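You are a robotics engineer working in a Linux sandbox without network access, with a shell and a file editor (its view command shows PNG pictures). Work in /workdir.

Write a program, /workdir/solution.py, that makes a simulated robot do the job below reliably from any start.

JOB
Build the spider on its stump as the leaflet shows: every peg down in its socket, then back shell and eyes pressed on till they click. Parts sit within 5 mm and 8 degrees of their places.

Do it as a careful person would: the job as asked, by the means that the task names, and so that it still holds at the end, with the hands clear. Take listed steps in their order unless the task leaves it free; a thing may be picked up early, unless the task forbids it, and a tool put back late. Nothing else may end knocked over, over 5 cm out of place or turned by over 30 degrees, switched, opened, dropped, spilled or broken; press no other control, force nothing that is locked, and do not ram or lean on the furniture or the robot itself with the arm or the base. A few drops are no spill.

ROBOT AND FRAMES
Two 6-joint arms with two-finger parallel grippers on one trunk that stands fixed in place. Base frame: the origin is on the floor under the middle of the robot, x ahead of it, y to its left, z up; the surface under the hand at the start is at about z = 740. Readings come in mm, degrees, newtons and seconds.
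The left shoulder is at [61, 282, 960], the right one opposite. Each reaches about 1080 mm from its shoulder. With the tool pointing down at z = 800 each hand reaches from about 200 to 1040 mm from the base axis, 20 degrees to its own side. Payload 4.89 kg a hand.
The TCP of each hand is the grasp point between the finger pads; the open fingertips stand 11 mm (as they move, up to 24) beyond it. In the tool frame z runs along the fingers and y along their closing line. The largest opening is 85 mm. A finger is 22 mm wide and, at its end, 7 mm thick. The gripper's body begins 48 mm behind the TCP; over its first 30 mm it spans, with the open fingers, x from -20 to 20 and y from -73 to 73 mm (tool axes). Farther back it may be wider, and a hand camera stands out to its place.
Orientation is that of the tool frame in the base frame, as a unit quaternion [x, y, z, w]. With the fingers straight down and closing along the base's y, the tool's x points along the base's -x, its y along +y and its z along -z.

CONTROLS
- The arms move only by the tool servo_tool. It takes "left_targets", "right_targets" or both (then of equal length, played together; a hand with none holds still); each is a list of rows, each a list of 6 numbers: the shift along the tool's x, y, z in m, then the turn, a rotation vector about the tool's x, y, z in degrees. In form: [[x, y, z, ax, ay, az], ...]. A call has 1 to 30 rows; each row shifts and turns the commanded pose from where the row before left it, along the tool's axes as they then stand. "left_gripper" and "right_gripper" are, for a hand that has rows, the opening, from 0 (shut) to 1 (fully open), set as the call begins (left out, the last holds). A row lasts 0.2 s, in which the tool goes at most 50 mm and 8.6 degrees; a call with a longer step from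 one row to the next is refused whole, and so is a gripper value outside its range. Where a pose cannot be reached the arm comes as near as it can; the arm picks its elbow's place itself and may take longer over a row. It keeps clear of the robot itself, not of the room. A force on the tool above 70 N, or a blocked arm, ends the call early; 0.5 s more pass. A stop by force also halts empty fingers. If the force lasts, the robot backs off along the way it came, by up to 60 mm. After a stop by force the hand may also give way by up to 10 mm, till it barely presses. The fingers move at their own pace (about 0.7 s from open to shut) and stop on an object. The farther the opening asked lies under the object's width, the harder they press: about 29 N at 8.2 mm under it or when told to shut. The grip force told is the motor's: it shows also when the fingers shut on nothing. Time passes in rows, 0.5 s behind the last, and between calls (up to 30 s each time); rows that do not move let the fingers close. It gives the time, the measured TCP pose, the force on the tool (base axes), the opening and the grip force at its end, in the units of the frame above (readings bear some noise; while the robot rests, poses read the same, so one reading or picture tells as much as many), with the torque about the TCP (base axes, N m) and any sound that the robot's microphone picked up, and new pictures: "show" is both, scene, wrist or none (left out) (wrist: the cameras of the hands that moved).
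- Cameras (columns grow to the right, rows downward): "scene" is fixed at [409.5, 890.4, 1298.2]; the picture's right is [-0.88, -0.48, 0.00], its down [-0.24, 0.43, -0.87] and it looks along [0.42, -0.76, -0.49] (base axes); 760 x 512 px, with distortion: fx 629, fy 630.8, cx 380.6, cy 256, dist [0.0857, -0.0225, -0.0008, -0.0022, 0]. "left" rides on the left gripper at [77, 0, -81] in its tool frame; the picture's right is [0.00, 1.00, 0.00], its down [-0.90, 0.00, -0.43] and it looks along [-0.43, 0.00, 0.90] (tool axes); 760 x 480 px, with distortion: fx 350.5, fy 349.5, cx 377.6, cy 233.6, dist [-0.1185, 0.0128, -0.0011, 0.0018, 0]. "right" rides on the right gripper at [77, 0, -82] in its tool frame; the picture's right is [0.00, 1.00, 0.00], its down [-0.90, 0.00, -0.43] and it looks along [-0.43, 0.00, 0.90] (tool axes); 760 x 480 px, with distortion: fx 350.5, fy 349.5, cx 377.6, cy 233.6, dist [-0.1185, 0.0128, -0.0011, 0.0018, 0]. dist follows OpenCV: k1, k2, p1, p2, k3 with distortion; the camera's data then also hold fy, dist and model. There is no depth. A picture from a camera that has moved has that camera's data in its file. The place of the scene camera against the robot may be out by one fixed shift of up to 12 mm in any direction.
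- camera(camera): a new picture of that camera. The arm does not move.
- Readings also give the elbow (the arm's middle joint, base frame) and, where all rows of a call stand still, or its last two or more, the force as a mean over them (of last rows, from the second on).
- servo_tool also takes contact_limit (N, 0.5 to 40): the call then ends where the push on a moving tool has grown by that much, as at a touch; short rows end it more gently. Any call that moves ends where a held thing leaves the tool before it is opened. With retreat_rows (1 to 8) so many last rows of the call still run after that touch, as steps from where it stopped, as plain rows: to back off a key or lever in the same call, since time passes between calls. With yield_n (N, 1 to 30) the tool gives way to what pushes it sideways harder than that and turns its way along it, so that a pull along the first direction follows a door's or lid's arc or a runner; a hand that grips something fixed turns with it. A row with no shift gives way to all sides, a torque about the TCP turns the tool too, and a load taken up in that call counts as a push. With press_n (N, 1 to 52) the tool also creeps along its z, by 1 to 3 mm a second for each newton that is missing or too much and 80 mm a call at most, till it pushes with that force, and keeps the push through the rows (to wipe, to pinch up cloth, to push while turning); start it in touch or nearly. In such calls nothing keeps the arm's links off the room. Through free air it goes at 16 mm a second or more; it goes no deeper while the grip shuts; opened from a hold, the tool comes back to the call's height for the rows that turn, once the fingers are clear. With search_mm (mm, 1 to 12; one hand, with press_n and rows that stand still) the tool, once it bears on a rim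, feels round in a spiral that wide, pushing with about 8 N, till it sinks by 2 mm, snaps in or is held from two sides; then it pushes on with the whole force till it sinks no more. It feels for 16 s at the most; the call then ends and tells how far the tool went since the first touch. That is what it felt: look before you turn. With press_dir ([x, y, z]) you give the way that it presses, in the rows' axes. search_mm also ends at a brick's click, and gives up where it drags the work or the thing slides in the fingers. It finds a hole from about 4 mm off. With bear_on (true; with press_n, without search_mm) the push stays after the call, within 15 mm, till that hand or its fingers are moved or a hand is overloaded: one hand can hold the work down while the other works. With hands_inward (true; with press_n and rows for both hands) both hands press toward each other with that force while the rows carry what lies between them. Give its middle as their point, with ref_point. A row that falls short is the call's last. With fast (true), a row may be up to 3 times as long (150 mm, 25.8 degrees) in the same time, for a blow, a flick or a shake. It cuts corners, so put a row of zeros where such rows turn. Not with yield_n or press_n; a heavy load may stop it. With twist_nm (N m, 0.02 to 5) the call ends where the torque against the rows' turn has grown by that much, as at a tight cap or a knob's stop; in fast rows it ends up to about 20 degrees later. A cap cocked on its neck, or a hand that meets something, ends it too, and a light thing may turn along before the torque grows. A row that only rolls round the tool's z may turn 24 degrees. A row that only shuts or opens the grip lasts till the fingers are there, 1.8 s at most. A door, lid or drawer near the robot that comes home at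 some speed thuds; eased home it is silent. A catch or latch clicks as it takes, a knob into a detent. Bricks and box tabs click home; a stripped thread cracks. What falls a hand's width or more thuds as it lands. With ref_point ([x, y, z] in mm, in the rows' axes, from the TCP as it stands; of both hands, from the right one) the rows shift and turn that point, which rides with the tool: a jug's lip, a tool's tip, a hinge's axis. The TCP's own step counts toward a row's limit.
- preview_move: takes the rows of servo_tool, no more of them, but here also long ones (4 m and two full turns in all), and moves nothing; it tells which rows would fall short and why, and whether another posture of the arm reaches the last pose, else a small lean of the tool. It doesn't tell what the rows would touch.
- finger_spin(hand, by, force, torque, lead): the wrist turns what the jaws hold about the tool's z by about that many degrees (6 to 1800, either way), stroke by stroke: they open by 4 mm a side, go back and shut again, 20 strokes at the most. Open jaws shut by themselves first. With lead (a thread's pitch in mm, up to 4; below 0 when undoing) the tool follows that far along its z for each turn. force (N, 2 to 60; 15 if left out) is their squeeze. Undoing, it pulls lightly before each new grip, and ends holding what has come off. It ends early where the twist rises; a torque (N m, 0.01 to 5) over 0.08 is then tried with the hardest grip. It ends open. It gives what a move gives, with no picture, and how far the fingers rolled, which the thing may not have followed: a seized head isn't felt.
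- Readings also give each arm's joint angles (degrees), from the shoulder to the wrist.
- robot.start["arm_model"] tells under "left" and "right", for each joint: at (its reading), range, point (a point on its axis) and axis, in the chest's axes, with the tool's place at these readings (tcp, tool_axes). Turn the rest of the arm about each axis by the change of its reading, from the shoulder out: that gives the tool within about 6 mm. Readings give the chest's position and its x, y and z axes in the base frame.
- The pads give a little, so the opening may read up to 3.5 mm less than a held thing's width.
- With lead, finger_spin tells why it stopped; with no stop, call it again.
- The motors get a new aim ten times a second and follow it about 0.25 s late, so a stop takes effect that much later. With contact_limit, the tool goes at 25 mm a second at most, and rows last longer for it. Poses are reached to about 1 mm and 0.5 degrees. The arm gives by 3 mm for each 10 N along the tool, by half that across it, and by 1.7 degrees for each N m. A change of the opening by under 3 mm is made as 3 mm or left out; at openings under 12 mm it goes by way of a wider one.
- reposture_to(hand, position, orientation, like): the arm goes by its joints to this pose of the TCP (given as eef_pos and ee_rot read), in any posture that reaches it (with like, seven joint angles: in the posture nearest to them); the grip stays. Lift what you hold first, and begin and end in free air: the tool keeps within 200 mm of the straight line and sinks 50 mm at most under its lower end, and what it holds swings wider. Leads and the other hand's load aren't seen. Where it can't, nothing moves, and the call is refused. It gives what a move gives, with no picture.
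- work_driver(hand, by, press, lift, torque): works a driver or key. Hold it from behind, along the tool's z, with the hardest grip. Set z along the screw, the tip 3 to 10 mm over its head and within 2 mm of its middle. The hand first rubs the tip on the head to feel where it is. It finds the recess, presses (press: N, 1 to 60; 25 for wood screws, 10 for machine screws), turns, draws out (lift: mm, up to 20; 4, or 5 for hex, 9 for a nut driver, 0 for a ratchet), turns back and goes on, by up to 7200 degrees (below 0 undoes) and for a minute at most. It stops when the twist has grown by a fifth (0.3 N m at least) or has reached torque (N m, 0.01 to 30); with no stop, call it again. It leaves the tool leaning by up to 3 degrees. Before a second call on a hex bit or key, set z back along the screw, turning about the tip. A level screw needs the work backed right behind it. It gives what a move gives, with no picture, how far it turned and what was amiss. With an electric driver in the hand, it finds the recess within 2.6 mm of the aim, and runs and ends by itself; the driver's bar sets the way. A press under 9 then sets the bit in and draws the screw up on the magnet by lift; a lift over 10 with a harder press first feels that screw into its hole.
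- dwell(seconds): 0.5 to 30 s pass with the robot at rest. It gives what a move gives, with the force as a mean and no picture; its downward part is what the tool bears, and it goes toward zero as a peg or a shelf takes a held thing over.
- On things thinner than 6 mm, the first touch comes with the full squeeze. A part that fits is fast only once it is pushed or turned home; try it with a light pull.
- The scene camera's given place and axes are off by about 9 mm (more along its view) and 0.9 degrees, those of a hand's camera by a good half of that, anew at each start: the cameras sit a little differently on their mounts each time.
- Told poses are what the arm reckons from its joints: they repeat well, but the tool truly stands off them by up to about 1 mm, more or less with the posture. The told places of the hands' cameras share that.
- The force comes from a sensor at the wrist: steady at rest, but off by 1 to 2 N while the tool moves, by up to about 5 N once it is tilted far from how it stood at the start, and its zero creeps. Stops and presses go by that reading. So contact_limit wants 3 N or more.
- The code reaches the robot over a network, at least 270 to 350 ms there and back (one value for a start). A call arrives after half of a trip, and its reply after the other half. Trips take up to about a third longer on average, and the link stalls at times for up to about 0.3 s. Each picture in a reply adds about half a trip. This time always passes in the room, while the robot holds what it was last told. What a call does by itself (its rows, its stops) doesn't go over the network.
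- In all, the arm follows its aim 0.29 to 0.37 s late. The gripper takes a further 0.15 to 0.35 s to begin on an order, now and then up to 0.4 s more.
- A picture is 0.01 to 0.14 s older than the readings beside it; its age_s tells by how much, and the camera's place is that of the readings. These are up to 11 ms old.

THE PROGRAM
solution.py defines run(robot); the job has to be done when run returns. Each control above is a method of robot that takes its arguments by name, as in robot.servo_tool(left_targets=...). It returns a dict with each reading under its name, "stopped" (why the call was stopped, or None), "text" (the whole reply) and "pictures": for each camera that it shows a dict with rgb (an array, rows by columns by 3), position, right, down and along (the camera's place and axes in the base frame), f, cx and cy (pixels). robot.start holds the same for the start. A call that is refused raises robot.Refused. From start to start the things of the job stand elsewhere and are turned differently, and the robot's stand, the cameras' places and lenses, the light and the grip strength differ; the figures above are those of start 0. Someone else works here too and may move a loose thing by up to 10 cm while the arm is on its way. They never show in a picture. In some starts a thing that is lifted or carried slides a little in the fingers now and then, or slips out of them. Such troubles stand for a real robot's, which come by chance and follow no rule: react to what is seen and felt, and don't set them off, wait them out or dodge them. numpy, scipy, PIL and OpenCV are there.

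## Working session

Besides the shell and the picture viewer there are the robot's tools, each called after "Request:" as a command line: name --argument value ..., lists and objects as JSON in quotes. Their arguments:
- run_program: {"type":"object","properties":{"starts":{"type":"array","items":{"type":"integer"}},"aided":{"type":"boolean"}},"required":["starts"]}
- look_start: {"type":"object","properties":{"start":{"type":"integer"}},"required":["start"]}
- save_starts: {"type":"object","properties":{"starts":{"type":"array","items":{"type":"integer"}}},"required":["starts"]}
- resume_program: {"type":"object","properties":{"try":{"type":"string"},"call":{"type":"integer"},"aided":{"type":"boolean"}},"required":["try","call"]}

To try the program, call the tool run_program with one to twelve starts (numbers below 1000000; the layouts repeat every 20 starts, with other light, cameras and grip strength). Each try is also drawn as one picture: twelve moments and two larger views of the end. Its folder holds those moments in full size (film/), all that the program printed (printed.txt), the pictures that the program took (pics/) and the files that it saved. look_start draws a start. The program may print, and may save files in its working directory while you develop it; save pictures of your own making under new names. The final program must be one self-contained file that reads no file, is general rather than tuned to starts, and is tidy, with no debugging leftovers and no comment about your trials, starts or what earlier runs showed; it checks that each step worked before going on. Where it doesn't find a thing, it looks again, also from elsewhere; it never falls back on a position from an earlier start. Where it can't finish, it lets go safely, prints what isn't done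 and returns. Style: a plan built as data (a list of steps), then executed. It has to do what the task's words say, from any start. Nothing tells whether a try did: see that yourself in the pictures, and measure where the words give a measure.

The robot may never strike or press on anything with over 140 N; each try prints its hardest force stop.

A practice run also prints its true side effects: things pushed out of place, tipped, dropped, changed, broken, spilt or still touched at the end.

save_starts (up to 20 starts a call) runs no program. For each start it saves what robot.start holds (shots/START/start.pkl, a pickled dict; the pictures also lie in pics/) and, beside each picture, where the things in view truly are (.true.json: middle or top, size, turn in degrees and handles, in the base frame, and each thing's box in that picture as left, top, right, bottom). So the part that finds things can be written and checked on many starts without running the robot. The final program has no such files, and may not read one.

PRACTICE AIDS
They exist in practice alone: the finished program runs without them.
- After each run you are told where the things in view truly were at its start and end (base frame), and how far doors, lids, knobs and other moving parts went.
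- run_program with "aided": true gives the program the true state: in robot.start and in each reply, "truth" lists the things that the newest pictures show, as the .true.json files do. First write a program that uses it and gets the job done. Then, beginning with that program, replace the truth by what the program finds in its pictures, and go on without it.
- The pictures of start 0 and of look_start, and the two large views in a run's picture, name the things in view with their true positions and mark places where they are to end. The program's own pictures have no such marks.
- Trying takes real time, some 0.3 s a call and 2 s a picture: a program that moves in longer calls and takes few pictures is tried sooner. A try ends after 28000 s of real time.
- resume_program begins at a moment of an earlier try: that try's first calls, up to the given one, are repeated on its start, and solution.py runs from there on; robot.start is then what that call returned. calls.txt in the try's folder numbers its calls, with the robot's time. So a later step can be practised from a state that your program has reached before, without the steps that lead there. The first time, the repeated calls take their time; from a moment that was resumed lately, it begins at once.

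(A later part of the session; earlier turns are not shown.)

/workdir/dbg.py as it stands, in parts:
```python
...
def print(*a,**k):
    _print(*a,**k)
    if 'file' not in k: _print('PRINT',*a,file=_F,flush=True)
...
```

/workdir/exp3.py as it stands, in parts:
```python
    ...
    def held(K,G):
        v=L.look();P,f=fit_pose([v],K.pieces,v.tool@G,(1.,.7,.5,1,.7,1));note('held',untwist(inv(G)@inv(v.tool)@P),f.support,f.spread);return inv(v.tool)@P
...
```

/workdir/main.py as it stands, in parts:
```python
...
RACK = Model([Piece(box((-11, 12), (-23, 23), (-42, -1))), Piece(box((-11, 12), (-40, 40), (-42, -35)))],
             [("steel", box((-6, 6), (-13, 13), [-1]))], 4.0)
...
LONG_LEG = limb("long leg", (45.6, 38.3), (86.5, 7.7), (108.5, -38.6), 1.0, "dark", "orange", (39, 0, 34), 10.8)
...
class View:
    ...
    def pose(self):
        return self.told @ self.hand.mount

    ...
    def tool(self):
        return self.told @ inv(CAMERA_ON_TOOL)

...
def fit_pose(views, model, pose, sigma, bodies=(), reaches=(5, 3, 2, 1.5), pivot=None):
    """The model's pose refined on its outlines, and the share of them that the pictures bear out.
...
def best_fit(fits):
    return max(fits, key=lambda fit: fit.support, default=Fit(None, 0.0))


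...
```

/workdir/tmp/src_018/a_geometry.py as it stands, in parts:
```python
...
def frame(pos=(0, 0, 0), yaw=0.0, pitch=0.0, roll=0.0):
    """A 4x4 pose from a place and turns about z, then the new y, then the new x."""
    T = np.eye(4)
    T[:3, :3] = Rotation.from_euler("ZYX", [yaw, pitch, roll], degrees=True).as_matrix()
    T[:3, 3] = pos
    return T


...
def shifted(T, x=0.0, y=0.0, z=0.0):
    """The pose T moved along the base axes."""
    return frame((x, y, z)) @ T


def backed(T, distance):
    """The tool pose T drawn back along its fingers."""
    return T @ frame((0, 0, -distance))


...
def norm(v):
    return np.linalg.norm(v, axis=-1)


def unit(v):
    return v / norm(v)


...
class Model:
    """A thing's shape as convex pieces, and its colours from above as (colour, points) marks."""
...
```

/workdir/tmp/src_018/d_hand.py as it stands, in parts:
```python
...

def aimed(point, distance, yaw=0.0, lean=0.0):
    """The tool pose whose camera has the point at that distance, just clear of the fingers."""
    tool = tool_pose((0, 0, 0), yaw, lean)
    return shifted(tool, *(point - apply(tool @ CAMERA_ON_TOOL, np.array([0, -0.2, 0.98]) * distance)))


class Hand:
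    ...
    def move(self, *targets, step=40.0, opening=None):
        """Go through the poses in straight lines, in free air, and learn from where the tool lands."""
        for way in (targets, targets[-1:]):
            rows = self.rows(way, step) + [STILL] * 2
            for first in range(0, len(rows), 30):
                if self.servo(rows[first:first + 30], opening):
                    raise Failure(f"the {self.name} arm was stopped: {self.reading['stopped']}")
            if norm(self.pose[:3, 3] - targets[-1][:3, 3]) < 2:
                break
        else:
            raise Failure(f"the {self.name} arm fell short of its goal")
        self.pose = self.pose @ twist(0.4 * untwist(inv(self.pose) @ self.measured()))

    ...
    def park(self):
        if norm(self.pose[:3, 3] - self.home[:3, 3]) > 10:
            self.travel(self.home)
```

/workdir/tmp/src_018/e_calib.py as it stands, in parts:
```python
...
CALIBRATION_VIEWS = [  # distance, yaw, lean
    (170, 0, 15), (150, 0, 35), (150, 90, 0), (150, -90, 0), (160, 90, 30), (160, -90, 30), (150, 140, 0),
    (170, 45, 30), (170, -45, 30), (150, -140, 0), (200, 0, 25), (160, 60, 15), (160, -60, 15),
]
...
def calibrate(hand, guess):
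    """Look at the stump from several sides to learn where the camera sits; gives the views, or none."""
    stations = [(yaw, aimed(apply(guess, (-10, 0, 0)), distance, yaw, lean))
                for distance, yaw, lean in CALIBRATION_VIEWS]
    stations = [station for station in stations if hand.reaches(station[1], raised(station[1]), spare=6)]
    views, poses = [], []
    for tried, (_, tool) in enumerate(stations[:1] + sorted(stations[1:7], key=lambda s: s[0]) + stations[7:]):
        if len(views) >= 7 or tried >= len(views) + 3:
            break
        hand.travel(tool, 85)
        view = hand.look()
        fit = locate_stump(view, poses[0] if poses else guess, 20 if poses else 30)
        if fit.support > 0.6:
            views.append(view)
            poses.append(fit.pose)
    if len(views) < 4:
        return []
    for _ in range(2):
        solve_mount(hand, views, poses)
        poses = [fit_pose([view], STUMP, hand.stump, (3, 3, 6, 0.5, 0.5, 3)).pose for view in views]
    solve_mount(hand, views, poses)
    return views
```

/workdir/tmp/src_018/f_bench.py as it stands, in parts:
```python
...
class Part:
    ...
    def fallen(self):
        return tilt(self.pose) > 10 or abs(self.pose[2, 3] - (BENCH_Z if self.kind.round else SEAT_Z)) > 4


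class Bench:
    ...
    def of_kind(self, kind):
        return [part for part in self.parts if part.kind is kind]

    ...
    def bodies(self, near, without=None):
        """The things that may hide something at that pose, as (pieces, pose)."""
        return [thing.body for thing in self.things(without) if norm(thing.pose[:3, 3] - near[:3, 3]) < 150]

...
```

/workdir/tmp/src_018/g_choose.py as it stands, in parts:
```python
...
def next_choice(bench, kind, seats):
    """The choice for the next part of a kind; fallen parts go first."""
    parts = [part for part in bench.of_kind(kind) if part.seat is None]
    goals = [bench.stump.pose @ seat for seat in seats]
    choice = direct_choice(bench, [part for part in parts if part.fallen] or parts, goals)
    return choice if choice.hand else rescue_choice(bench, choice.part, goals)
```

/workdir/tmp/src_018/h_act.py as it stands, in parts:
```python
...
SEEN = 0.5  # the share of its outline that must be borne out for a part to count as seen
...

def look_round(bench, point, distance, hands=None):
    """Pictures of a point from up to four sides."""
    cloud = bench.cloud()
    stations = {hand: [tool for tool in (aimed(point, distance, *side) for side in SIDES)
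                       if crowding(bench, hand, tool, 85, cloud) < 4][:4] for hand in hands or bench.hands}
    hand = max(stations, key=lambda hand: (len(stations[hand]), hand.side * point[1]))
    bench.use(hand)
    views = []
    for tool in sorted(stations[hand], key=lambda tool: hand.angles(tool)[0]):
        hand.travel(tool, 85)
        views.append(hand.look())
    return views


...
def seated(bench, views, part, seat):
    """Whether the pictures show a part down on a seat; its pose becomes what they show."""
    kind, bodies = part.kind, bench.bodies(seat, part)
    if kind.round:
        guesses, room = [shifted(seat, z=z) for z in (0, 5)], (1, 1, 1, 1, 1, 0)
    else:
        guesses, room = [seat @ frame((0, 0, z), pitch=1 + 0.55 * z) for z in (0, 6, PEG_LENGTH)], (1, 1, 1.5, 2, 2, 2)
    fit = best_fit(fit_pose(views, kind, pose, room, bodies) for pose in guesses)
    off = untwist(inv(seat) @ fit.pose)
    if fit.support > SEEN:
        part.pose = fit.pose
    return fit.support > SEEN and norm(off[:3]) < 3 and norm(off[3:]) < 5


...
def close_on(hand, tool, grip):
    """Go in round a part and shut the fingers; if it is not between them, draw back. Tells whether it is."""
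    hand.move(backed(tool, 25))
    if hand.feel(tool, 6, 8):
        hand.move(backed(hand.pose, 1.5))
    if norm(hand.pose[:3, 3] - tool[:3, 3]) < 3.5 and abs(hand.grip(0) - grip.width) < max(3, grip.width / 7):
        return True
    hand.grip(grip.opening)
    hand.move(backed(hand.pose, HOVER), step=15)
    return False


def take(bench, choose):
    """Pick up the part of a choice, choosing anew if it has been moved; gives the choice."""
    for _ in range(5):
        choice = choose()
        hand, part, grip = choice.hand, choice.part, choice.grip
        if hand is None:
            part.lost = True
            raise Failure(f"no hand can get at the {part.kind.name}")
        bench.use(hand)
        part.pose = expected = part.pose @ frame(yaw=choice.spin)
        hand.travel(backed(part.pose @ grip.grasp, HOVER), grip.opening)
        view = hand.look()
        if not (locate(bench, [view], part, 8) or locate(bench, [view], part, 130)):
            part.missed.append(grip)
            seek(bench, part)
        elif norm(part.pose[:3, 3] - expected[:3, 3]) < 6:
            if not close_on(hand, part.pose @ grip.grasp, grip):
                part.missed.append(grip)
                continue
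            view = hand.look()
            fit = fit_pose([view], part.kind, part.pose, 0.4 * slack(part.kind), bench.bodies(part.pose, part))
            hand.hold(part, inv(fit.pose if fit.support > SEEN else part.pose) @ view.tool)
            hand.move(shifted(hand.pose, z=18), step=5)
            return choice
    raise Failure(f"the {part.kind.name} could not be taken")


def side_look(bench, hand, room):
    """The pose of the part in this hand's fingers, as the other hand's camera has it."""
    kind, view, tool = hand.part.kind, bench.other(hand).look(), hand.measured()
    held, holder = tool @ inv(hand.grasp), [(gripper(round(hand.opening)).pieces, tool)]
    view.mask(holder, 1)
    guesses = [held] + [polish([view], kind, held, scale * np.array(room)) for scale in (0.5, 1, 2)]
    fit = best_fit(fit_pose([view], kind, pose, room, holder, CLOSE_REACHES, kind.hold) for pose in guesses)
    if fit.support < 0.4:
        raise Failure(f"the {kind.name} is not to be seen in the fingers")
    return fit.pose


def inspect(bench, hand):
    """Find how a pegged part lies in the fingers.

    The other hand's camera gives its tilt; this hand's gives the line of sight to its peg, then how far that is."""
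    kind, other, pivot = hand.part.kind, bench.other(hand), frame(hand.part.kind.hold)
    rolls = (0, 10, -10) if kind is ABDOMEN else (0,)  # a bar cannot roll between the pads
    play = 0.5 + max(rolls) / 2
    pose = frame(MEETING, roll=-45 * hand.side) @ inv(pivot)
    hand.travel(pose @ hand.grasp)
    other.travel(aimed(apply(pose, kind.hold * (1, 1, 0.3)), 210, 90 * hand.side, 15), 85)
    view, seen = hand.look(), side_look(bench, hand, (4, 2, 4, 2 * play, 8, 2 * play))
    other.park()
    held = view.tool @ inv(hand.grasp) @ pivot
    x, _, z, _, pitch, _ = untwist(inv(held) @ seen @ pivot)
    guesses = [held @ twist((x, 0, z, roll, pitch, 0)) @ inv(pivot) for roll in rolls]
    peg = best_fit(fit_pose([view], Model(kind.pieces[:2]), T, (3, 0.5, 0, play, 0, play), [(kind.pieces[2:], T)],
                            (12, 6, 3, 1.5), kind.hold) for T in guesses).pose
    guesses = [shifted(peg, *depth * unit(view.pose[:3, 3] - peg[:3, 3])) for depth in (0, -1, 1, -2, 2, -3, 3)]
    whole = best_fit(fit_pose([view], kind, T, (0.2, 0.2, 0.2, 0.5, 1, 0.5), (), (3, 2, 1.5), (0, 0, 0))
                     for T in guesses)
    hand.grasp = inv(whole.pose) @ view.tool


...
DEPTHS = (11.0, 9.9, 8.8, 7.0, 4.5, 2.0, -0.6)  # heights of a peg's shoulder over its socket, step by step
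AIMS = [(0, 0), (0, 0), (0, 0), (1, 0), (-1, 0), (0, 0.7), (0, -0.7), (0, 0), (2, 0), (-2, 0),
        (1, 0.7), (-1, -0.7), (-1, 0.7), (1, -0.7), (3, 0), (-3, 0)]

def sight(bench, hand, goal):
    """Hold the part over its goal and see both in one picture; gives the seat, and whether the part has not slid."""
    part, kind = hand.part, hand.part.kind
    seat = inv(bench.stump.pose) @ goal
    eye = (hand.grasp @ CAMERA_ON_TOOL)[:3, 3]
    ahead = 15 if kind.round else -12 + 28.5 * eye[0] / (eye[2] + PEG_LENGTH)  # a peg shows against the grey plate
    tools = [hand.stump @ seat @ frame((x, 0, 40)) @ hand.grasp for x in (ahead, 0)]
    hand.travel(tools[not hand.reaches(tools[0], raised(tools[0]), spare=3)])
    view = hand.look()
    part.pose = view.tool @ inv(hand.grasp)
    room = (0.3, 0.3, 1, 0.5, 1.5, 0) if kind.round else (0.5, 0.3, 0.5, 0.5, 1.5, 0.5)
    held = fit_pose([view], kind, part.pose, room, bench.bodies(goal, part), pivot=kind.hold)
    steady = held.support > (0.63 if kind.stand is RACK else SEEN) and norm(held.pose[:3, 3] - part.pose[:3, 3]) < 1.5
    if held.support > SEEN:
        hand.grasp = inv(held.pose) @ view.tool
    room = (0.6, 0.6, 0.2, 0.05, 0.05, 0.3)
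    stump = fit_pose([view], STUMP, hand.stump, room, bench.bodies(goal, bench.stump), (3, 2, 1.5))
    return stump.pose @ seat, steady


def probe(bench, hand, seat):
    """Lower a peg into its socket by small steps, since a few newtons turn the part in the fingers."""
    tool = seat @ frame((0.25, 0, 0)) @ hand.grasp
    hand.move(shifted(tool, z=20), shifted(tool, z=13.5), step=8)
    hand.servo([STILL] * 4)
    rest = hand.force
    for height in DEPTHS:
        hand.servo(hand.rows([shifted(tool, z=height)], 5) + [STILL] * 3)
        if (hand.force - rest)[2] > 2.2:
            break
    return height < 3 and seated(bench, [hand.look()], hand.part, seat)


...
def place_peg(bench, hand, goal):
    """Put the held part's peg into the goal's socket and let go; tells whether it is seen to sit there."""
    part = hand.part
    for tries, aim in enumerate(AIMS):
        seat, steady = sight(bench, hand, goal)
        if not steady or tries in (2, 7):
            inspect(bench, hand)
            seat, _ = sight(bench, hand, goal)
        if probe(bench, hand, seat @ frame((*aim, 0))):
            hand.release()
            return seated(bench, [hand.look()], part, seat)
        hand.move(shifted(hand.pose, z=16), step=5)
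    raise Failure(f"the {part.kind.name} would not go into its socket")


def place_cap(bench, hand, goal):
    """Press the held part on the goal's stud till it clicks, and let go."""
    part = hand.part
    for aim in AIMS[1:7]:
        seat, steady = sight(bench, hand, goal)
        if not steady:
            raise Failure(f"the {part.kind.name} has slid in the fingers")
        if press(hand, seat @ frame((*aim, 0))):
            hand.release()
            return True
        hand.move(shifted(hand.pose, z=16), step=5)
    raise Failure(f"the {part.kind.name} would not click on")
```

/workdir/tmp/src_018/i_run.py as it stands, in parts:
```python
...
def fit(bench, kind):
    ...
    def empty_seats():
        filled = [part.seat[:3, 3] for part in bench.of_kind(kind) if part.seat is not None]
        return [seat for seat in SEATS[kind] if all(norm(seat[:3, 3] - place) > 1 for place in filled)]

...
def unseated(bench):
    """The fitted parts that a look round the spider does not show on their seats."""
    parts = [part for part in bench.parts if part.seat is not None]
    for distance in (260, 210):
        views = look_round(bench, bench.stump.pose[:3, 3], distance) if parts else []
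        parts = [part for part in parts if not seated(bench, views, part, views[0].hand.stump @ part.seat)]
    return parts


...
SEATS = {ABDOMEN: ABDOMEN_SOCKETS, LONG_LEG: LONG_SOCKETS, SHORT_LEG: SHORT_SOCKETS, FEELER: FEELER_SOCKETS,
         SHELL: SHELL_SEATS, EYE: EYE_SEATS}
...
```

```bash
cd /workdir && python3 - <<'E'
p='src/h_act.py';s=open(p).read()
s=s.replace('''    fit = best_fit(fit_pose(views, kind, pose, room, bodies) for pose in guesses)
    off = untwist''','''    down, *proud = (fit_pose(views, kind, pose, room, bodies) for pose in guesses)
    fit = best_fit(proud) if best_fit(proud).support > down.support + 0.06 else down
    off = untwist''')
s=s.replace('''def side_look(''','''def fit_peg(view, kind, pose, play=0.0):
    """The fit of a held part's peg and the block over it alone; it may roll and turn by about play."""
    return fit_pose([view], Model(kind.pieces[:2]), pose, (3, 0.5, 0, play, 0, play), [(kind.pieces[2:], pose)],
                    (12, 6, 3, 1.5), kind.hold)


def side_look(''')
a=s.index("    peg = best_fit(fit_pose([view], Model(");b=s.index("    guesses = [shifted(peg")
s=s[:a]+"    peg = best_fit(fit_peg(view, kind, T, play) for T in guesses).pose\n"+s[b:]
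s=s.replace('''    steady = held.support > (0.63 if kind.stand is RACK else SEEN) and norm(held.pose[:3, 3] - part.pose[:3, 3]) < 1.5
''','''    steady = held.support > (0.63 if kind.stand is RACK else SEEN) and distance(held.pose, part.pose) < 1.5
    steady = steady and (kind.round or distance(fit_peg(view, kind, held.pose).pose, held.pose) < 1.2)
''')
s=s.replace("if not steady or tries in (2, 7):","if not steady or tries % 3 == 2:")
s=s.replace("AIMS = [(0, 0), (0, 0), (0, 0), (1, 0), (-1, 0), (0, 0.7), (0, -0.7), (0, 0), (2, 0), (-2, 0),\n        (1, 0.7), (-1, -0.7), (-1, 0.7), (1, -0.7), (3, 0), (-3, 0)]",
"AIMS = [(0, 0), (0, 0), (0, 0), (1, 0), (-1, 0), (0, 0), (0, 0.7), (0, -0.7), (2, 0), (-2, 0),\n        (1, 0.7), (-1, -0.7), (-1, 0.7), (1, -0.7), (3, 0), (-3, 0)]")
s=s.replace("    tool = seat @ frame((0.25, 0, 0)) @ hand.grasp\n","    tool = seat @ frame((0.5 if hand.part.kind is LONG_LEG else 0.25, 0, 0)) @ hand.grasp\n")
s=s.replace("norm(part.pose[:3, 3] - expected[:3, 3]) < 6","distance(part.pose, expected) < 6")
s=s.replace("norm(hand.pose[:3, 3] - tool[:3, 3]) < 3.5","distance(hand.pose, tool) < 3.5")
s=s.replace("def look_round(bench, point, distance, hands=None):","def look_round(bench, point, away, hands=None):").replace("aimed(point, distance, *side)","aimed(point, away, *side)")
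s=s.replace("for aim in AIMS[1:7]:","for aim in AIMS[1:8]:")
open(p,'w').write(s)

p='src/a_geometry.py';s=open(p).read()
s=s.replace('''def unit(v):''','''def distance(A, B):
    """How far apart the places of two poses are."""
    return norm(A[:3, 3] - B[:3, 3])


def unit(v):''')
s=s.replace("def backed(T, distance):","def backed(T, by):").replace("frame((0, 0, -distance))","frame((0, 0, -by))")
open(p,'w').write(s)

p='src/d_hand.py';s=open(p).read()
s=s.replace("def aimed(point, distance,","def aimed(point, away,").replace("has the point at that distance","has the point that far away").replace("0.98]) * distance","0.98]) * away")
s=s.replace("norm(self.pose[:3, 3] - targets[-1][:3, 3]) < 2","distance(self.pose, targets[-1]) < 2").replace("norm(self.pose[:3, 3] - self.home[:3, 3]) > 10","distance(self.pose, self.home) > 10")
open(p,'w').write(s)

p='src/e_calib.py';s=open(p).read()
s=s.replace("""(-10, 0, 0)), distance, yaw, lean))
                for distance, yaw, lean in CALIBRATION_VIEWS]""","""(-10, 0, 0)), away, yaw, lean)) for away, yaw, lean in CALIBRATION_VIEWS]""")
open(p,'w').write(s)

p='src/f_bench.py';s=open(p).read()
s=s.replace("norm(thing.pose[:3, 3] - near[:3, 3]) < 150","distance(thing.pose, near) < 150")
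open(p,'w').write(s)

p='src/i_run.py';s=open(p).read()
s=s.replace("for distance in (260, 210):","for away in (260, 210):").replace("bench.stump.pose[:3, 3], distance)","bench.stump.pose[:3, 3], away)")
s=s.replace("""        filled = [part.seat[:3, 3] for part in bench.of_kind(kind) if part.seat is not None]
        return [seat for seat in SEATS[kind] if all(norm(seat[:3, 3] - place) > 1 for place in filled)]""","""        filled = [part.seat for part in bench.of_kind(kind) if part.seat is not None]
        return [seat for seat in SEATS[kind] if all(distance(seat, other) > 1 for other in filled)]""")
open(p,'w').write(s)

p='src/g_choose.py';s=open(p).read()
s=s.replace('''    """The choice for the next part of a kind; fallen parts go first."""
    parts = [part for part in bench.of_kind(kind) if part.seat is None]
    goals = [bench.stump.pose @ seat for seat in seats]
''','''    """The choice for the next part of a kind; one that blocks a seat goes first, then those that have fallen."""
    parts = [part for part in bench.of_kind(kind) if part.seat is None]
    goals = [bench.stump.pose @ seat for seat in seats]
    for part, goal in itertools.product(parts, goals):
        if distance(part.pose, goal) < 12:
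            parts, goals = [part], [goal]
''')
open(p,'w').write(s)
E
grep -n "distance" src/*.py | grep -v '"""' | cut -c1-150; python3 build.py dbg.py; awk 'length>120{print FILENAME": "FNR}' src/*.py
```

```text
src/a_geometry.py:71:def distance(A, B):
src/d_hand.py:133:            if distance(self.pose, targets[-1]) < 2:
src/d_hand.py:180:        if distance(self.pose, self.home) > 10:
src/e_calib.py:5:CALIBRATION_VIEWS = [  # distance, yaw, lean
src/f_bench.py:49:        return [thing.body for thing in self.things(without) if distance(thing.pose, near) < 150]
src/f_bench.py:107:        places = places[cKDTree(bench.clutter).query(places + (0, 0, BENCH_Z), distance_upper_bound=12)[0] > 12]
src/g_choose.py:183:        if distance(part.pose, goal) < 12:
src/h_act.py:105:    if distance(hand.pose, tool) < 3.5 and abs(hand.grip(0) - grip.width) < max(3, grip.width / 7):
src/h_act.py:127:        elif distance(part.pose, expected) < 6:
src/h_act.py:239:    steady = held.support > (0.63 if kind.stand is RACK else SEEN) and distance(held.pose, part.pose) < 1.5
src/h_act.py:240:    steady = steady and (kind.round or distance(fit_peg(view, kind, held.pose).pose, held.pose) < 1.2)
src/i_run.py:58:        return [seat for seat in SEATS[kind] if all(distance(seat, other) > 1 for other in filled)]
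```

```bash
cd /workdir && python3 - <<'E'
import glob,re,numpy as np
for f in sorted(glob.glob('runs/01[45678]*/dev.txt')):
    L=open(f).read().split('\n');prev=None;o=[]
    for l in L:
        m=re.match(r'CHOICE (.*?) (\[.*?\])',l)
        if m:
            c=(m[1],np.array(eval(m[2])))
            if prev and prev[0]==c[0] and 5<np.linalg.norm(prev[1]-c[1]): o.append(f"{c[0]} {prev[1].round()}>{c[1].round()}")
            prev=c
        if 'CLOSE' in l or 'take<' in l and 'fit take' in l: prev=None
    if o: print(f.split('/')[1],*o[:3])
E
```

```text
015_start30 short leg [680. 253. 747.]>[680. 260. 747.] short leg [680. 260. 747.]>[680. 269. 747.] short leg [681. 269. 747.]>[681. 279. 746.]
016_start2 eye [ 680. -330.  748.]>[ 646. -235.  748.] eye [ 681. -327.  748.]>[ 680. -335.  748.]
016_start4 back shell [ 680. -140.  760.]>[716. -87. 760.]
016_start5 eye [ 740. -328.  748.]>[ 676. -272.  748.] eye [ 670. -233.  748.]>[ 666. -229.  748.]
017_start7 long leg [557. -26. 746.]>[615. -88. 747.]
017_start9 long leg [603. -20. 746.]>[655. -50. 746.]
018_start44 long leg [877. 171. 816.]>[915. 205. 746.]
018_start46 back shell [ 755. -417.  760.]>[ 807. -456.  760.]
018_start48 back shell [ 900. -506.  760.]>[ 980. -471.  760.]
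```

Request:
run_program --starts '[53,54,55,56,57,58,59,60]'

```text
start 53: the program ran to its end; ended at 896 s after 367 calls; force stops 0; side effects: none; picture: runs/019_start53/film.png
truly, at the start (base frame, mm): long spider leg middle [832.0, 246.0, 783.0], turned 0.0 degrees; long spider leg middle [832.0, 336.0, 783.0], turned 0.0 degrees; long spider leg middle [832.0, -294.0, 783.0], turned 0.0 degrees; long spider leg middle [832.0, -384.0, 783.0], turned 0.0 degrees; short spider leg middle [823.0, 201.0, 779.0], turned 0.0 degrees; short spider leg middle [823.0, 291.0, 779.0], turned 0.0 degrees; short spider leg middle [823.0, -249.0, 779.0], turned 0.0 degrees; short spider leg middle [823.0, -339.0, 779.0], turned 0.0 degrees; spider feeler middle [803.0, 156.0, 775.0], turned 0.0 degrees; spider feeler middle [803.0, -204.0, 775.0], turned 0.0 degrees; spider abdomen middle [824.0, 406.0, 794.0], turned 0.0 degrees; back shell middle [625.0, -418.0, 755.0], turned -135.0 degrees; spider eye middle [894.0, -421.0, 748.0], turned -38.0 degrees; spider eye middle [808.0, -475.0, 748.0], turned -104.0 degrees
truly, at the end (base frame, mm): long spider leg middle [764.0, -79.0, 783.0], turned -138.0 degrees; long spider leg middle [886.0, 31.0, 783.0], turned 42.0 degrees; long spider leg middle [886.0, -79.0, 783.0], turned -42.0 degrees; long spider leg middle [764.0, 31.0, 783.0], turned 138.0 degrees; short spider leg middle [805.0, 46.0, 779.0], turned 106.0 degrees; short spider leg middle [845.0, 46.0, 779.0], turned 74.0 degrees; short spider leg middle [845.0, -94.0, 779.0], turned -74.0 degrees; short spider leg middle [805.0, -94.0, 779.0], turned -106.0 degrees; spider feeler middle [730.0, -44.0, 775.0], turned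 -174.0 degrees; spider feeler middle [730.0, -4.0, 775.0], turned 174.0 degrees; spider abdomen middle [891.0, -24.0, 793.0], turned 0.0 degrees; back shell middle [825.0, -24.0, 804.0], turned -135.0 degrees; spider eye middle [779.0, -36.0, 807.0], turned -110.0 degrees; spider eye middle [779.0, -11.0, 807.0], turned -29.0 degrees
The spider is built.

start 54: the program ran to its end; ended at 1126 s after 468 calls; force stops 0; side effects: none; picture: runs/019_start54/film.png
truly, at the start (base frame, mm): long spider leg middle [832.0, 396.0, 783.0], turned 0.0 degrees; long spider leg middle [832.0, 486.0, 783.0], turned 0.0 degrees; long spider leg middle [832.0, -144.0, 783.0], turned 0.0 degrees; long spider leg middle [832.0, -234.0, 783.0], turned 0.0 degrees; short spider leg middle [823.0, 351.0, 779.0], turned 0.0 degrees; short spider leg middle [823.0, 441.0, 779.0], turned 0.0 degrees; short spider leg middle [823.0, -99.0, 779.0], turned 0.0 degrees; short spider leg middle [823.0, -189.0, 779.0], turned 0.0 degrees; spider feeler middle [803.0, 306.0, 775.0], turned 0.0 degrees; spider feeler middle [803.0, -54.0, 775.0], turned 0.0 degrees; spider abdomen middle [824.0, 556.0, 794.0], turned 0.0 degrees; back shell middle [698.0, 37.0, 755.0], turned 143.0 degrees; spider eye middle [788.0, -332.0, 748.0], turned -119.0 degrees; spider eye middle [881.0, -274.0, 748.0], turned -83.0 degrees
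truly, at the end (base frame, mm): long spider leg middle [764.0, 181.0, 783.0], turned 138.0 degrees; long spider leg middle [886.0, 181.0, 783.0], turned 42.0 degrees; long spider leg middle [886.0, 71.0, 783.0], turned -42.0 degrees; long spider leg middle [764.0, 71.0, 783.0], turned -138.0 degrees; short spider leg middle [805.0, 196.0, 779.0], turned 106.0 degrees; short spider leg middle [845.0, 196.0, 779.0], turned 74.0 degrees; short spider leg middle [845.0, 56.0, 779.0], turned -74.0 degrees; short spider leg middle [805.0, 56.0, 779.0], turned -106.0 degrees; spider feeler middle [730.0, 106.0, 775.0], turned -174.0 degrees; spider feeler middle [730.0, 145.0, 775.0], turned 175.0 degrees; spider abdomen middle [891.0, 126.0, 793.0], turned 0.0 degrees; back shell middle [825.0, 126.0, 804.0], turned 128.0 degrees; spider eye middle [779.0, 113.0, 807.0], turned 167.0 degrees; spider eye middle [779.0, 138.0, 807.0], turned -23.0 degrees; shipping label middle [765.0, -708.0, 815.0], turned -90.0 degrees; clip box middle [658.0, -723.0, 754.0], turned -86.0 degrees
The spider is built.

start 55: the program ran to its end; ended at 927 s after 377 calls; force stops 0; side effects: none; picture: runs/019_start55/film.png
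truly, at the start (base frame, mm): long spider leg middle [832.0, 296.0, 783.0], turned 0.0 degrees; long spider leg middle [832.0, 386.0, 783.0], turned 0.0 degrees; long spider leg middle [832.0, -244.0, 783.0], turned 0.0 degrees; long spider leg middle [832.0, -334.0, 783.0], turned 0.0 degrees; short spider leg middle [823.0, 251.0, 779.0], turned 0.0 degrees; short spider leg middle [823.0, 341.0, 779.0], turned 0.0 degrees; short spider leg middle [823.0, -199.0, 779.0], turned 0.0 degrees; short spider leg middle [823.0, -289.0, 779.0], turned 0.0 degrees; spider feeler middle [803.0, 206.0, 775.0], turned 0.0 degrees; spider feeler middle [803.0, -154.0, 775.0], turned 0.0 degrees; spider abdomen middle [824.0, 456.0, 794.0], turned 0.0 degrees; back shell middle [678.0, -122.0, 755.0], turned -45.0 degrees; spider eye middle [601.0, -295.0, 748.0], turned -67.0 degrees; spider eye middle [1010.0, -258.0, 748.0], turned 10.0 degrees
truly, at the end (base frame, mm): long spider leg middle [886.0, -29.0, 783.0], turned -42.0 degrees; long spider leg middle [886.0, 81.0, 783.0], turned 42.0 degrees; long spider leg middle [764.0, 81.0, 783.0], turned 138.0 degrees; long spider leg middle [764.0, -29.0, 783.0], turned -138.0 degrees; short spider leg middle [805.0, 96.0, 779.0], turned 106.0 degrees; short spider leg middle [845.0, 96.0, 779.0], turned 74.0 degrees; short spider leg middle [805.0, -45.0, 779.0], turned -106.0 degrees; short spider leg middle [845.0, -45.0, 779.0], turned -74.0 degrees; spider feeler middle [730.0, 6.0, 775.0], turned -174.0 degrees; spider feeler middle [730.0, 45.0, 775.0], turned 175.0 degrees; spider abdomen middle [891.0, 26.0, 793.0], turned 0.0 degrees; back shell middle [825.0, 26.0, 804.0], turned -60.0 degrees; spider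 eye middle [779.0, 38.0, 807.0], turned 8.0 degrees; spider eye middle [779.0, 13.0, 807.0], turned -59.0 degrees
The spider is built.

start 56: the program ran to its end; ended at 963 s after 395 calls; force stops 0; side effects: none; picture: runs/019_start56/film.png
truly, at the start (base frame, mm): long spider leg middle [832.0, 346.0, 783.0], turned 0.0 degrees; long spider leg middle [832.0, 436.0, 783.0], turned 0.0 degrees; long spider leg middle [832.0, -194.0, 783.0], turned 0.0 degrees; long spider leg middle [832.0, -284.0, 783.0], turned 0.0 degrees; short spider leg middle [823.0, 301.0, 779.0], turned 0.0 degrees; short spider leg middle [823.0, 391.0, 779.0], turned 0.0 degrees; short spider leg middle [823.0, -149.0, 779.0], turned 0.0 degrees; short spider leg middle [823.0, -239.0, 779.0], turned 0.0 degrees; spider feeler middle [803.0, 256.0, 775.0], turned 0.0 degrees; spider feeler middle [803.0, -104.0, 775.0], turned 0.0 degrees; spider abdomen middle [824.0, 506.0, 794.0], turned 0.0 degrees; back shell middle [924.0, -420.0, 755.0], turned 115.0 degrees; spider eye middle [832.0, -418.0, 748.0], turned 86.0 degrees; spider eye middle [879.0, -85.0, 748.0], turned 140.0 degrees
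truly, at the end (base frame, mm): long spider leg middle [886.0, 21.0, 783.0], turned -42.0 degrees; long spider leg middle [886.0, 131.0, 783.0], turned 42.0 degrees; long spider leg middle [764.0, 21.0, 783.0], turned -138.0 degrees; long spider leg middle [764.0, 131.0, 783.0], turned 138.0 degrees; short spider leg middle [845.0, 146.0, 779.0], turned 74.0 degrees; short spider leg middle [805.0, 146.0, 779.0], turned 106.0 degrees; short spider leg middle [845.0, 6.0, 779.0], turned -74.0 degrees; short spider leg middle [805.0, 6.0, 779.0], turned -106.0 degrees; spider feeler middle [730.0, 57.0, 775.0], turned -174.0 degrees; spider feeler middle [730.0, 95.0, 775.0], turned 174.0 degrees; spider abdomen middle [891.0, 76.0, 792.0], turned 0.0 degrees; back shell middle [825.0, 76.0, 804.0], turned 115.0 degrees; spider eye middle [779.0, 88.0, 807.0], turned 159.0 degrees; spider eye middle [779.0, 63.0, 807.0], turned 82.0 degrees; shipping label middle [765.0, -758.0, 815.0], turned -90.0 degrees; clip box middle [658.0, -773.0, 754.0], turned -86.0 degrees
The spider is built.

start 57: the program ran to its end; ended at 1188 s after 491 calls; force stops 0; side effects: none; picture: runs/019_start57/film.png
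truly, at the start (base frame, mm): long spider leg middle [832.0, 246.0, 783.0], turned 0.0 degrees; long spider leg middle [832.0, 336.0, 783.0], turned 0.0 degrees; long spider leg middle [832.0, -294.0, 783.0], turned 0.0 degrees; long spider leg middle [832.0, -384.0, 783.0], turned 0.0 degrees; short spider leg middle [823.0, 201.0, 779.0], turned 0.0 degrees; short spider leg middle [823.0, 291.0, 779.0], turned 0.0 degrees; short spider leg middle [823.0, -249.0, 779.0], turned 0.0 degrees; short spider leg middle [823.0, -339.0, 779.0], turned 0.0 degrees; spider feeler middle [803.0, 156.0, 775.0], turned 0.0 degrees; spider feeler middle [803.0, -204.0, 775.0], turned 0.0 degrees; spider abdomen middle [824.0, 406.0, 794.0], turned 0.0 degrees; back shell middle [1087.0, -224.0, 755.0], turned -156.0 degrees; spider eye middle [808.0, -150.0, 748.0], turned 103.0 degrees; spider eye middle [834.0, -445.0, 748.0], turned 36.0 degrees
truly, at the end (base frame, mm): long spider leg middle [764.0, 31.0, 783.0], turned 138.0 degrees; long spider leg middle [764.0, -79.0, 783.0], turned -138.0 degrees; long spider leg middle [886.0, -79.0, 783.0], turned -42.0 degrees; long spider leg middle [886.0, 31.0, 783.0], turned 42.0 degrees; short spider leg middle [805.0, 46.0, 779.0], turned 106.0 degrees; short spider leg middle [845.0, 46.0, 779.0], turned 74.0 degrees; short spider leg middle [805.0, -94.0, 779.0], turned -106.0 degrees; short spider leg middle [845.0, -94.0, 779.0], turned -74.0 degrees; spider feeler middle [730.0, -44.0, 775.0], turned -174.0 degrees; spider feeler middle [730.0, -4.0, 775.0], turned 173.0 degrees; spider abdomen middle [891.0, -24.0, 793.0], turned 0.0 degrees; back shell middle [825.0, -24.0, 804.0], turned -150.0 degrees;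 spider eye middle [779.0, -37.0, 807.0], turned -14.0 degrees; spider eye middle [779.0, -12.0, 807.0], turned 105.0 degrees
Trying again: the back shell has slipped out of the fingers.
The spider is built.

start 58: the program ran to its end; ended at 934 s after 388 calls; force stops 0; side effects: none; picture: runs/019_start58/film.png
truly, at the start (base frame, mm): long spider leg middle [832.0, 396.0, 783.0], turned 0.0 degrees; long spider leg middle [832.0, 486.0, 783.0], turned 0.0 degrees; long spider leg middle [832.0, -144.0, 783.0], turned 0.0 degrees; long spider leg middle [832.0, -234.0, 783.0], turned 0.0 degrees; short spider leg middle [823.0, 351.0, 779.0], turned 0.0 degrees; short spider leg middle [823.0, 441.0, 779.0], turned 0.0 degrees; short spider leg middle [823.0, -99.0, 779.0], turned 0.0 degrees; short spider leg middle [823.0, -189.0, 779.0], turned 0.0 degrees; spider feeler middle [803.0, 306.0, 775.0], turned 0.0 degrees; spider feeler middle [803.0, -54.0, 775.0], turned 0.0 degrees; spider abdomen middle [824.0, 556.0, 794.0], turned 0.0 degrees; back shell middle [689.0, -254.0, 755.0], turned 79.0 degrees; spider eye middle [859.0, -264.0, 748.0], turned -171.0 degrees; spider eye middle [931.0, -264.0, 748.0], turned -111.0 degrees
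truly, at the end (base frame, mm): long spider leg middle [764.0, 180.0, 783.0], turned 138.0 degrees; long spider leg middle [886.0, 71.0, 783.0], turned -42.0 degrees; long spider leg middle [886.0, 181.0, 783.0], turned 42.0 degrees; long spider leg middle [763.0, 71.0, 783.0], turned -138.0 degrees; short spider leg middle [805.0, 196.0, 779.0], turned 106.0 degrees; short spider leg middle [845.0, 196.0, 779.0], turned 74.0 degrees; short spider leg middle [845.0, 55.0, 779.0], turned -74.0 degrees; short spider leg middle [805.0, 55.0, 779.0], turned -106.0 degrees; spider feeler middle [730.0, 106.0, 775.0], turned -174.0 degrees; spider feeler middle [730.0, 145.0, 775.0], turned 174.0 degrees; spider abdomen middle [891.0, 126.0, 793.0], turned 0.0 degrees; back shell middle [825.0, 126.0, 804.0], turned 94.0 degrees; spider eye middle [779.0, 113.0, 807.0], turned 114.0 degrees; spider eye middle [779.0, 138.0, 807.0], turned -51.0 degrees; shipping label middle [765.0, -708.0, 815.0], turned -90.0 degrees; clip box middle [658.0, -723.0, 754.0], turned -86.0 degrees
The spider is built.

start 59: the program ran to its end; ended at 1071 s after 437 calls; force stops 0; side effects: none; picture: runs/019_start59/film.png
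truly, at the start (base frame, mm): long spider leg middle [832.0, 396.0, 783.0], turned 0.0 degrees; long spider leg middle [832.0, 486.0, 783.0], turned 0.0 degrees; long spider leg middle [832.0, -144.0, 783.0], turned 0.0 degrees; long spider leg middle [832.0, -234.0, 783.0], turned 0.0 degrees; short spider leg middle [823.0, 351.0, 779.0], turned 0.0 degrees; short spider leg middle [823.0, 441.0, 779.0], turned 0.0 degrees; short spider leg middle [823.0, -99.0, 779.0], turned 0.0 degrees; short spider leg middle [823.0, -189.0, 779.0], turned 0.0 degrees; spider feeler middle [803.0, 306.0, 775.0], turned 0.0 degrees; spider feeler middle [803.0, -54.0, 775.0], turned 0.0 degrees; spider abdomen middle [824.0, 556.0, 794.0], turned 0.0 degrees; back shell middle [682.0, -379.0, 755.0], turned 29.0 degrees; spider eye middle [960.0, -62.0, 748.0], turned -16.0 degrees; spider eye middle [878.0, 43.0, 748.0], turned -45.0 degrees
truly, at the end (base frame, mm): long spider leg middle [886.0, 181.0, 783.0], turned 42.0 degrees; long spider leg middle [764.0, 181.0, 783.0], turned 138.0 degrees; long spider leg middle [886.0, 71.0, 783.0], turned -42.0 degrees; long spider leg middle [764.0, 71.0, 783.0], turned -138.0 degrees; short spider leg middle [805.0, 196.0, 779.0], turned 106.0 degrees; short spider leg middle [845.0, 196.0, 779.0], turned 74.0 degrees; short spider leg middle [845.0, 56.0, 779.0], turned -74.0 degrees; short spider leg middle [805.0, 56.0, 779.0], turned -106.0 degrees; spider feeler middle [730.0, 106.0, 775.0], turned -174.0 degrees; spider feeler middle [730.0, 145.0, 775.0], turned 174.0 degrees; spider abdomen middle [891.0, 126.0, 793.0], turned 0.0 degrees; back shell middle [825.0, 126.0, 804.0], turned 58.0 degrees; spider eye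 middle [779.0, 138.0, 807.0], turned 40.0 degrees; spider eye middle [779.0, 114.0, 807.0], turned -98.0 degrees; clip box middle [658.0, -723.0, 754.0], turned -86.0 degrees; shipping label middle [765.0, -708.0, 815.0], turned -90.0 degrees
The spider is built.

start 60: the program ran to its end; ended at 975 s after 406 calls; force stops 0; side effects: none; picture: runs/019_start60/film.png
truly, at the start (base frame, mm): long spider leg middle [832.0, 396.0, 783.0], turned 0.0 degrees; long spider leg middle [832.0, 486.0, 783.0], turned 0.0 degrees; long spider leg middle [832.0, -144.0, 783.0], turned 0.0 degrees; long spider leg middle [832.0, -234.0, 783.0], turned 0.0 degrees; short spider leg middle [823.0, 351.0, 779.0], turned 0.0 degrees; short spider leg middle [823.0, 441.0, 779.0], turned 0.0 degrees; short spider leg middle [823.0, -99.0, 779.0], turned 0.0 degrees; short spider leg middle [823.0, -189.0, 779.0], turned 0.0 degrees; spider feeler middle [803.0, 306.0, 775.0], turned 0.0 degrees; spider feeler middle [803.0, -54.0, 775.0], turned 0.0 degrees; spider abdomen middle [824.0, 556.0, 794.0], turned 0.0 degrees; back shell middle [688.0, -291.0, 755.0], turned -36.0 degrees; spider eye middle [953.0, -306.0, 748.0], turned -24.0 degrees; spider eye middle [887.0, 5.0, 748.0], turned -48.0 degrees
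truly, at the end (base frame, mm): long spider leg middle [886.0, 181.0, 783.0], turned 42.0 degrees; long spider leg middle [764.0, 181.0, 783.0], turned 138.0 degrees; long spider leg middle [886.0, 71.0, 783.0], turned -42.0 degrees; long spider leg middle [764.0, 71.0, 783.0], turned -138.0 degrees; short spider leg middle [845.0, 196.0, 779.0], turned 74.0 degrees; short spider leg middle [805.0, 196.0, 779.0], turned 106.0 degrees; short spider leg middle [845.0, 55.0, 779.0], turned -74.0 degrees; short spider leg middle [805.0, 55.0, 779.0], turned -106.0 degrees; spider feeler middle [730.0, 106.0, 775.0], turned -174.0 degrees; spider feeler middle [730.0, 145.0, 775.0], turned 174.0 degrees; spider abdomen middle [891.0, 126.0, 793.0], turned 0.0 degrees; back shell middle [825.0, 126.0, 804.0], turned -36.0 degrees; spider eye middle [779.0, 138.0, 807.0], turned 37.0 degrees; spider eye middle [779.0, 113.0, 807.0], turned -125.0 degrees; clip box middle [658.0, -723.0, 754.0], turned -86.0 degrees; shipping label middle [765.0, -708.0, 815.0], turned -90.0 degrees
The spider is built.
```

```bash
cd /workdir && ls && wc -l src/*.py && cat build.py && python3 rep.py 019 | cut -c1-700
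```

```text
ba0.py
build.py
cmp.py
dbg.py
dv.py
edge.py
exp1.py
exp2.py
exp3.py
exp4.py
exp5.py
exp6.py
geo.py
lay.py
lib0.py
m1.py
m2.py
m3.py
main.py
pics
pr.py
rep.py
rep2.py
runs
shots
show.py
shp.py
solution.py
src
st.py
start0
survey.py
sv.py
sv2.py
t1.py
t10.py
t11.py
t2.py
t20.py
t21.py
t22.py
t23.py
t3.py
t30.py
t31.py
t32.py
t33.py
t34.py
t35.py
t36.py
t37.py
t38.py
t39.py
t4.py
t40.py
t41.py
t42.py
t43.py
t44.py
t45.py
t46.py
t47.py
t48.py
t49.py
t5.py
t50.py
t51.py
t52.py
t6.py
t7.py
t8.py
t9.py
tmp
  196 src/a_geometry.py
  164 src/b_models.py
  301 src/c_vision.py
  181 src/d_hand.py
   55 src/e_calib.py
  152 src/f_bench.py
  186 src/g_choose.py
  306 src/h_act.py
  124 src/i_run.py
 1665 total
import glob,sys
src=''.join(open(f).read() for f in sorted(glob.glob('/workdir/src/*.py')))
open('/workdir/main.py','w').write(src)
if len(sys.argv)>1:
    tail=''.join(open(f'/workdir/{f}').read() for f in sys.argv[1:] if f!='final')
    open('/workdir/solution.py','w').write(src+tail)
== 019_start53 t 886.1 plain 14 snaps 3  | The spider is built.
== 019_start54 t 1117.7 plain 13 snaps 3 
     CHOICE back shell [698.5, 36.22, 759.94] tilt 0 cost 0.61 (left, 25.6, lean, 0, goal, ([590.0, 0.0, 740.0], 0), ) 2 lo33:0.72(-0.0,-0.1,-0.1)n5 lo39:0.47(0.0,0.0,-0.0)n0 EX41:0.97(2,-0,-10,-0,1,0) lo42:0.84(0.1,0.2,0.8)n6 lo43:0.85(0.0,0.1,0.6)n0 EX45:0.98(0,-0,-0,0,-1,-0) lo46:0.84(0.0,0.1,0.7)n6 lo47:0.86(0.0,0.1,0.7)n0 EX49:0.96(-0,-0,1,-0,-2,-0) lo50:0.83(-0.0,0.1,0.6)n6 lo56:0.51(-0.3,-0.1,1.2)n0 EX58:0.99(0,-0,-5,0,1,-0) lo61:0.57(0.1,-0.1,3.0)n0 EX63:0.98(2,-0,-2,0,-0,0) sh84:0.82(-0.9,-1.2,0.4)n10 sh89:0.58(-0.2,-0.2,0.3)n0 EX91:0.97(0,0,-7,0,1,-0) ba111:0.82(-0.2,0.8,0.5)n1 
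      call 411 980.9 push<press ['the left tool went since the first touch: [0.8, 0.3, -4.5]', 'stopped in row 3 (left hand): it sank and bears again, or is held from two sides; the commanded pose is n
     
      call 433 1035.7 push<press ['the right tool went since the first touch: [-0.4, -0.5, 0.1]', 'stopped in row 3 (right hand): it sank and bears again, or is held from two sides; the commanded pose 
     
      call 451 1080.2 push<press ['the right tool went since the first touch: [-0.2, -0.8, 0.1]', 'stopped in row 3 (right hand): it sank and bears again, or is held from two sides; the commanded pose 
     | The spider is built.
== 019_start55 t 917.2 plain 14 snaps 3 lo36:0.73(-0.1,-0.1,0.2)n0 EX38:0.97(-1,-0,1,0,-0,0) 
      call 320 774.5 push<press ['the left tool went since the first touch: [-1.4, 0.7, -4.8]', 'stopped in row 3 (left hand): it sank and bears again, or is held from two sides; the commanded pose is 
     
      call 361 881.3 push<press ['the right tool went since the first touch: [-0.6, -1.1, -4.1]', 'stopped in row 3 (right hand): it sank and bears again, or is held from two sides; the commanded pose 
     | The spider is built.
== 019_start56 t 953.7 plain 14 snaps 3 lo31:0.72(0.0,-0.0,-0.1)n5 sh62:0.73(0.0,0.2,0.0)n5 fe78:0.63(0.2,0.3,0.7)n0 EX80:0.89(0,-0,0,0,0,-0) 
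      call 361 870.0 push<press ['the right tool went since the first touch: [-0.4, 0.6, -4.5]', 'stopped in row 3 (right hand): it sank and bears again, or is held from two sides; the commanded pose i
     
      call 379 918.1 push<press ['the right tool went since the first touch: [-0.1, -1.3, -4.1]', 'stopped in row 3 (right hand): it sank and bears again, or is held from two sides; the commanded pose 
     | The spider is built.
== 019_start57 t 1178.8 plain 13 snaps 3 
     CHOICE eye [807.77, -149.46, 747.93] tilt 0 cost 1.51 (right, 14.9, lean, 0, goal, ([590.0, 0.0, 740.0], 0), ) 1 ab28:0.25(0.0,-0.0,0.0)n0 EX30:0.94(-5,-0,1,-14,-1,2) ab31:0.14(0.0,0.0,0.0)n3 ab32:0.15(0.0,0.0,0.0)n0 EX34:0.96(4,0,1,12,-1,13) ab35:0.13(-0.0,-0.0,0.0)n3 ab36:0.11(-0.0,-0.0,0.0)n0 EX38:0.85(-1,0,-3,-1,0,0) lo49:0.72(0.1,0.2,0.1)n0 EX51:0.98(1,-0,-4,0,-0,-0) lo52:0.71(-0.1,0.1,0.6)n7 lo53:0.70(-0.0,0.1,0.5)n7 lo54:0.65(-0.1,0.0,0.7)n0 EX56:0.98(-2,0,4,-0,-0,0) fe97:0.64(-0.8,-0.6,1.4)n3 fe98:0.61(-0.1,-0.1,0.3)n0 EX100:0.87(1,-0,-1,0,-0,-0) 
     CHOICE back shell [1088.13, -224.58, 759.43] tilt 0 cost 3.98 (right, 25.6, lean, 40, goal, ([590.0, -80.0, 740.0], 0), ) 2 
     PRINT Trying again: the back shell has slipped out of the fingers. 
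     SPOT back shell [589.89, -81.16, 760.0] 300 0.86 ([591.4, -74.3, 759.9], 1) 
     SPOT back shell [591.21, -74.05, 748.43] 190 0.83 ([590.9, -74.2, 760.5], 1) ba120:0.78(-0.4,0.9,-0.2)n1 
      call 473 1143.0 push<press ['the left tool went since the first touch: [0.7, -0.4, 0.0]', 'stopped in row 3 (left hand): it sank and bears again, or is held from two sides; the commanded pose is 
     | The spider is built.
== 019_start58 t 925.0 plain 14 snaps 3 ab25:0.65(-0.3,0.1,0.1)n0 EX27:0.89(1,-0,-0,-0,-0,-0) lo33:0.78(-0.1,-0.2,-0.1)n0 EX35:0.97(-1,-0,0,0,-0,-0) sh66:0.81(-0.0,0.1,0.1)n5 | The spider is built.
== 019_start59 t 1061.5 plain 13 snaps 3 
     CHOICE eye [878.11, 43.11, 748.09] tilt 0 cost 2.48 (left, 14.9, lean, 15, goal, ([590.0, 0.0, 740.0], 0), ) 3 lo32:0.86(0.2,-0.1,0.1)n5 lo33:0.89(0.0,0.0,-0.2)n5 lo34:0.86(0.1,0.0,0.1)n0 EX36:0.98(-1,-0,1,0,-0,0) lo42:0.76(0.1,0.0,-0.2)n0 EX44:0.96(1,-0,-1,-0,-0,-0) lo45:0.77(0.0,0.1,0.5)n6 lo46:0.77(0.0,0.1,0.4)n0 EX48:0.96(-1,0,2,-0,-1,-0) lo54:0.82(0.2,0.1,0.2)n5 
      call 375 915.4 push<press ['the right tool went since the first touch: [0.0, 0.7, -0.1]'] [824.3, 124.8, 830.2] [-10.2, -5.7, 7.7] 25.2
     ey102:0.55(-0.0,-0.0,-0.1)n1 
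      call 420 1028.4 push<press ['the left tool went since the first touch: [0.8, 0.1, 0.2]', 'stopped in row 3 (left hand): it sank and bears again, or is held from two sides; the commanded pose is n
     | The spider is built.
== 019_start60 t 966.0 plain 14 snaps 3 
     CHOICE eye [887.67, 6.38, 748.06] tilt 0 cost 2.38 (left, 14.9, lean, 15, goal, ([590.0, 0.0, 740.0], 0), ) 3 lo38:0.80(0.1,-0.0,-1.0)n0 EX40:0.98(1,-0,-2,-0,1,-0) lo41:0.79(0.0,-0.1,-0.1)n6 lo42:0.77(0.0,-0.0,0.0)n0 EX44:0.98(0,-0,0,0,0,-0) 
      call 370 887.0 push<press ['the right tool went since the first touch: [0.3, 0.8, 0.0]', 'stopped in row 3 (right hand): it sank and bears again, or is held from two sides; the commanded pose is 
     | The spider is built.
```

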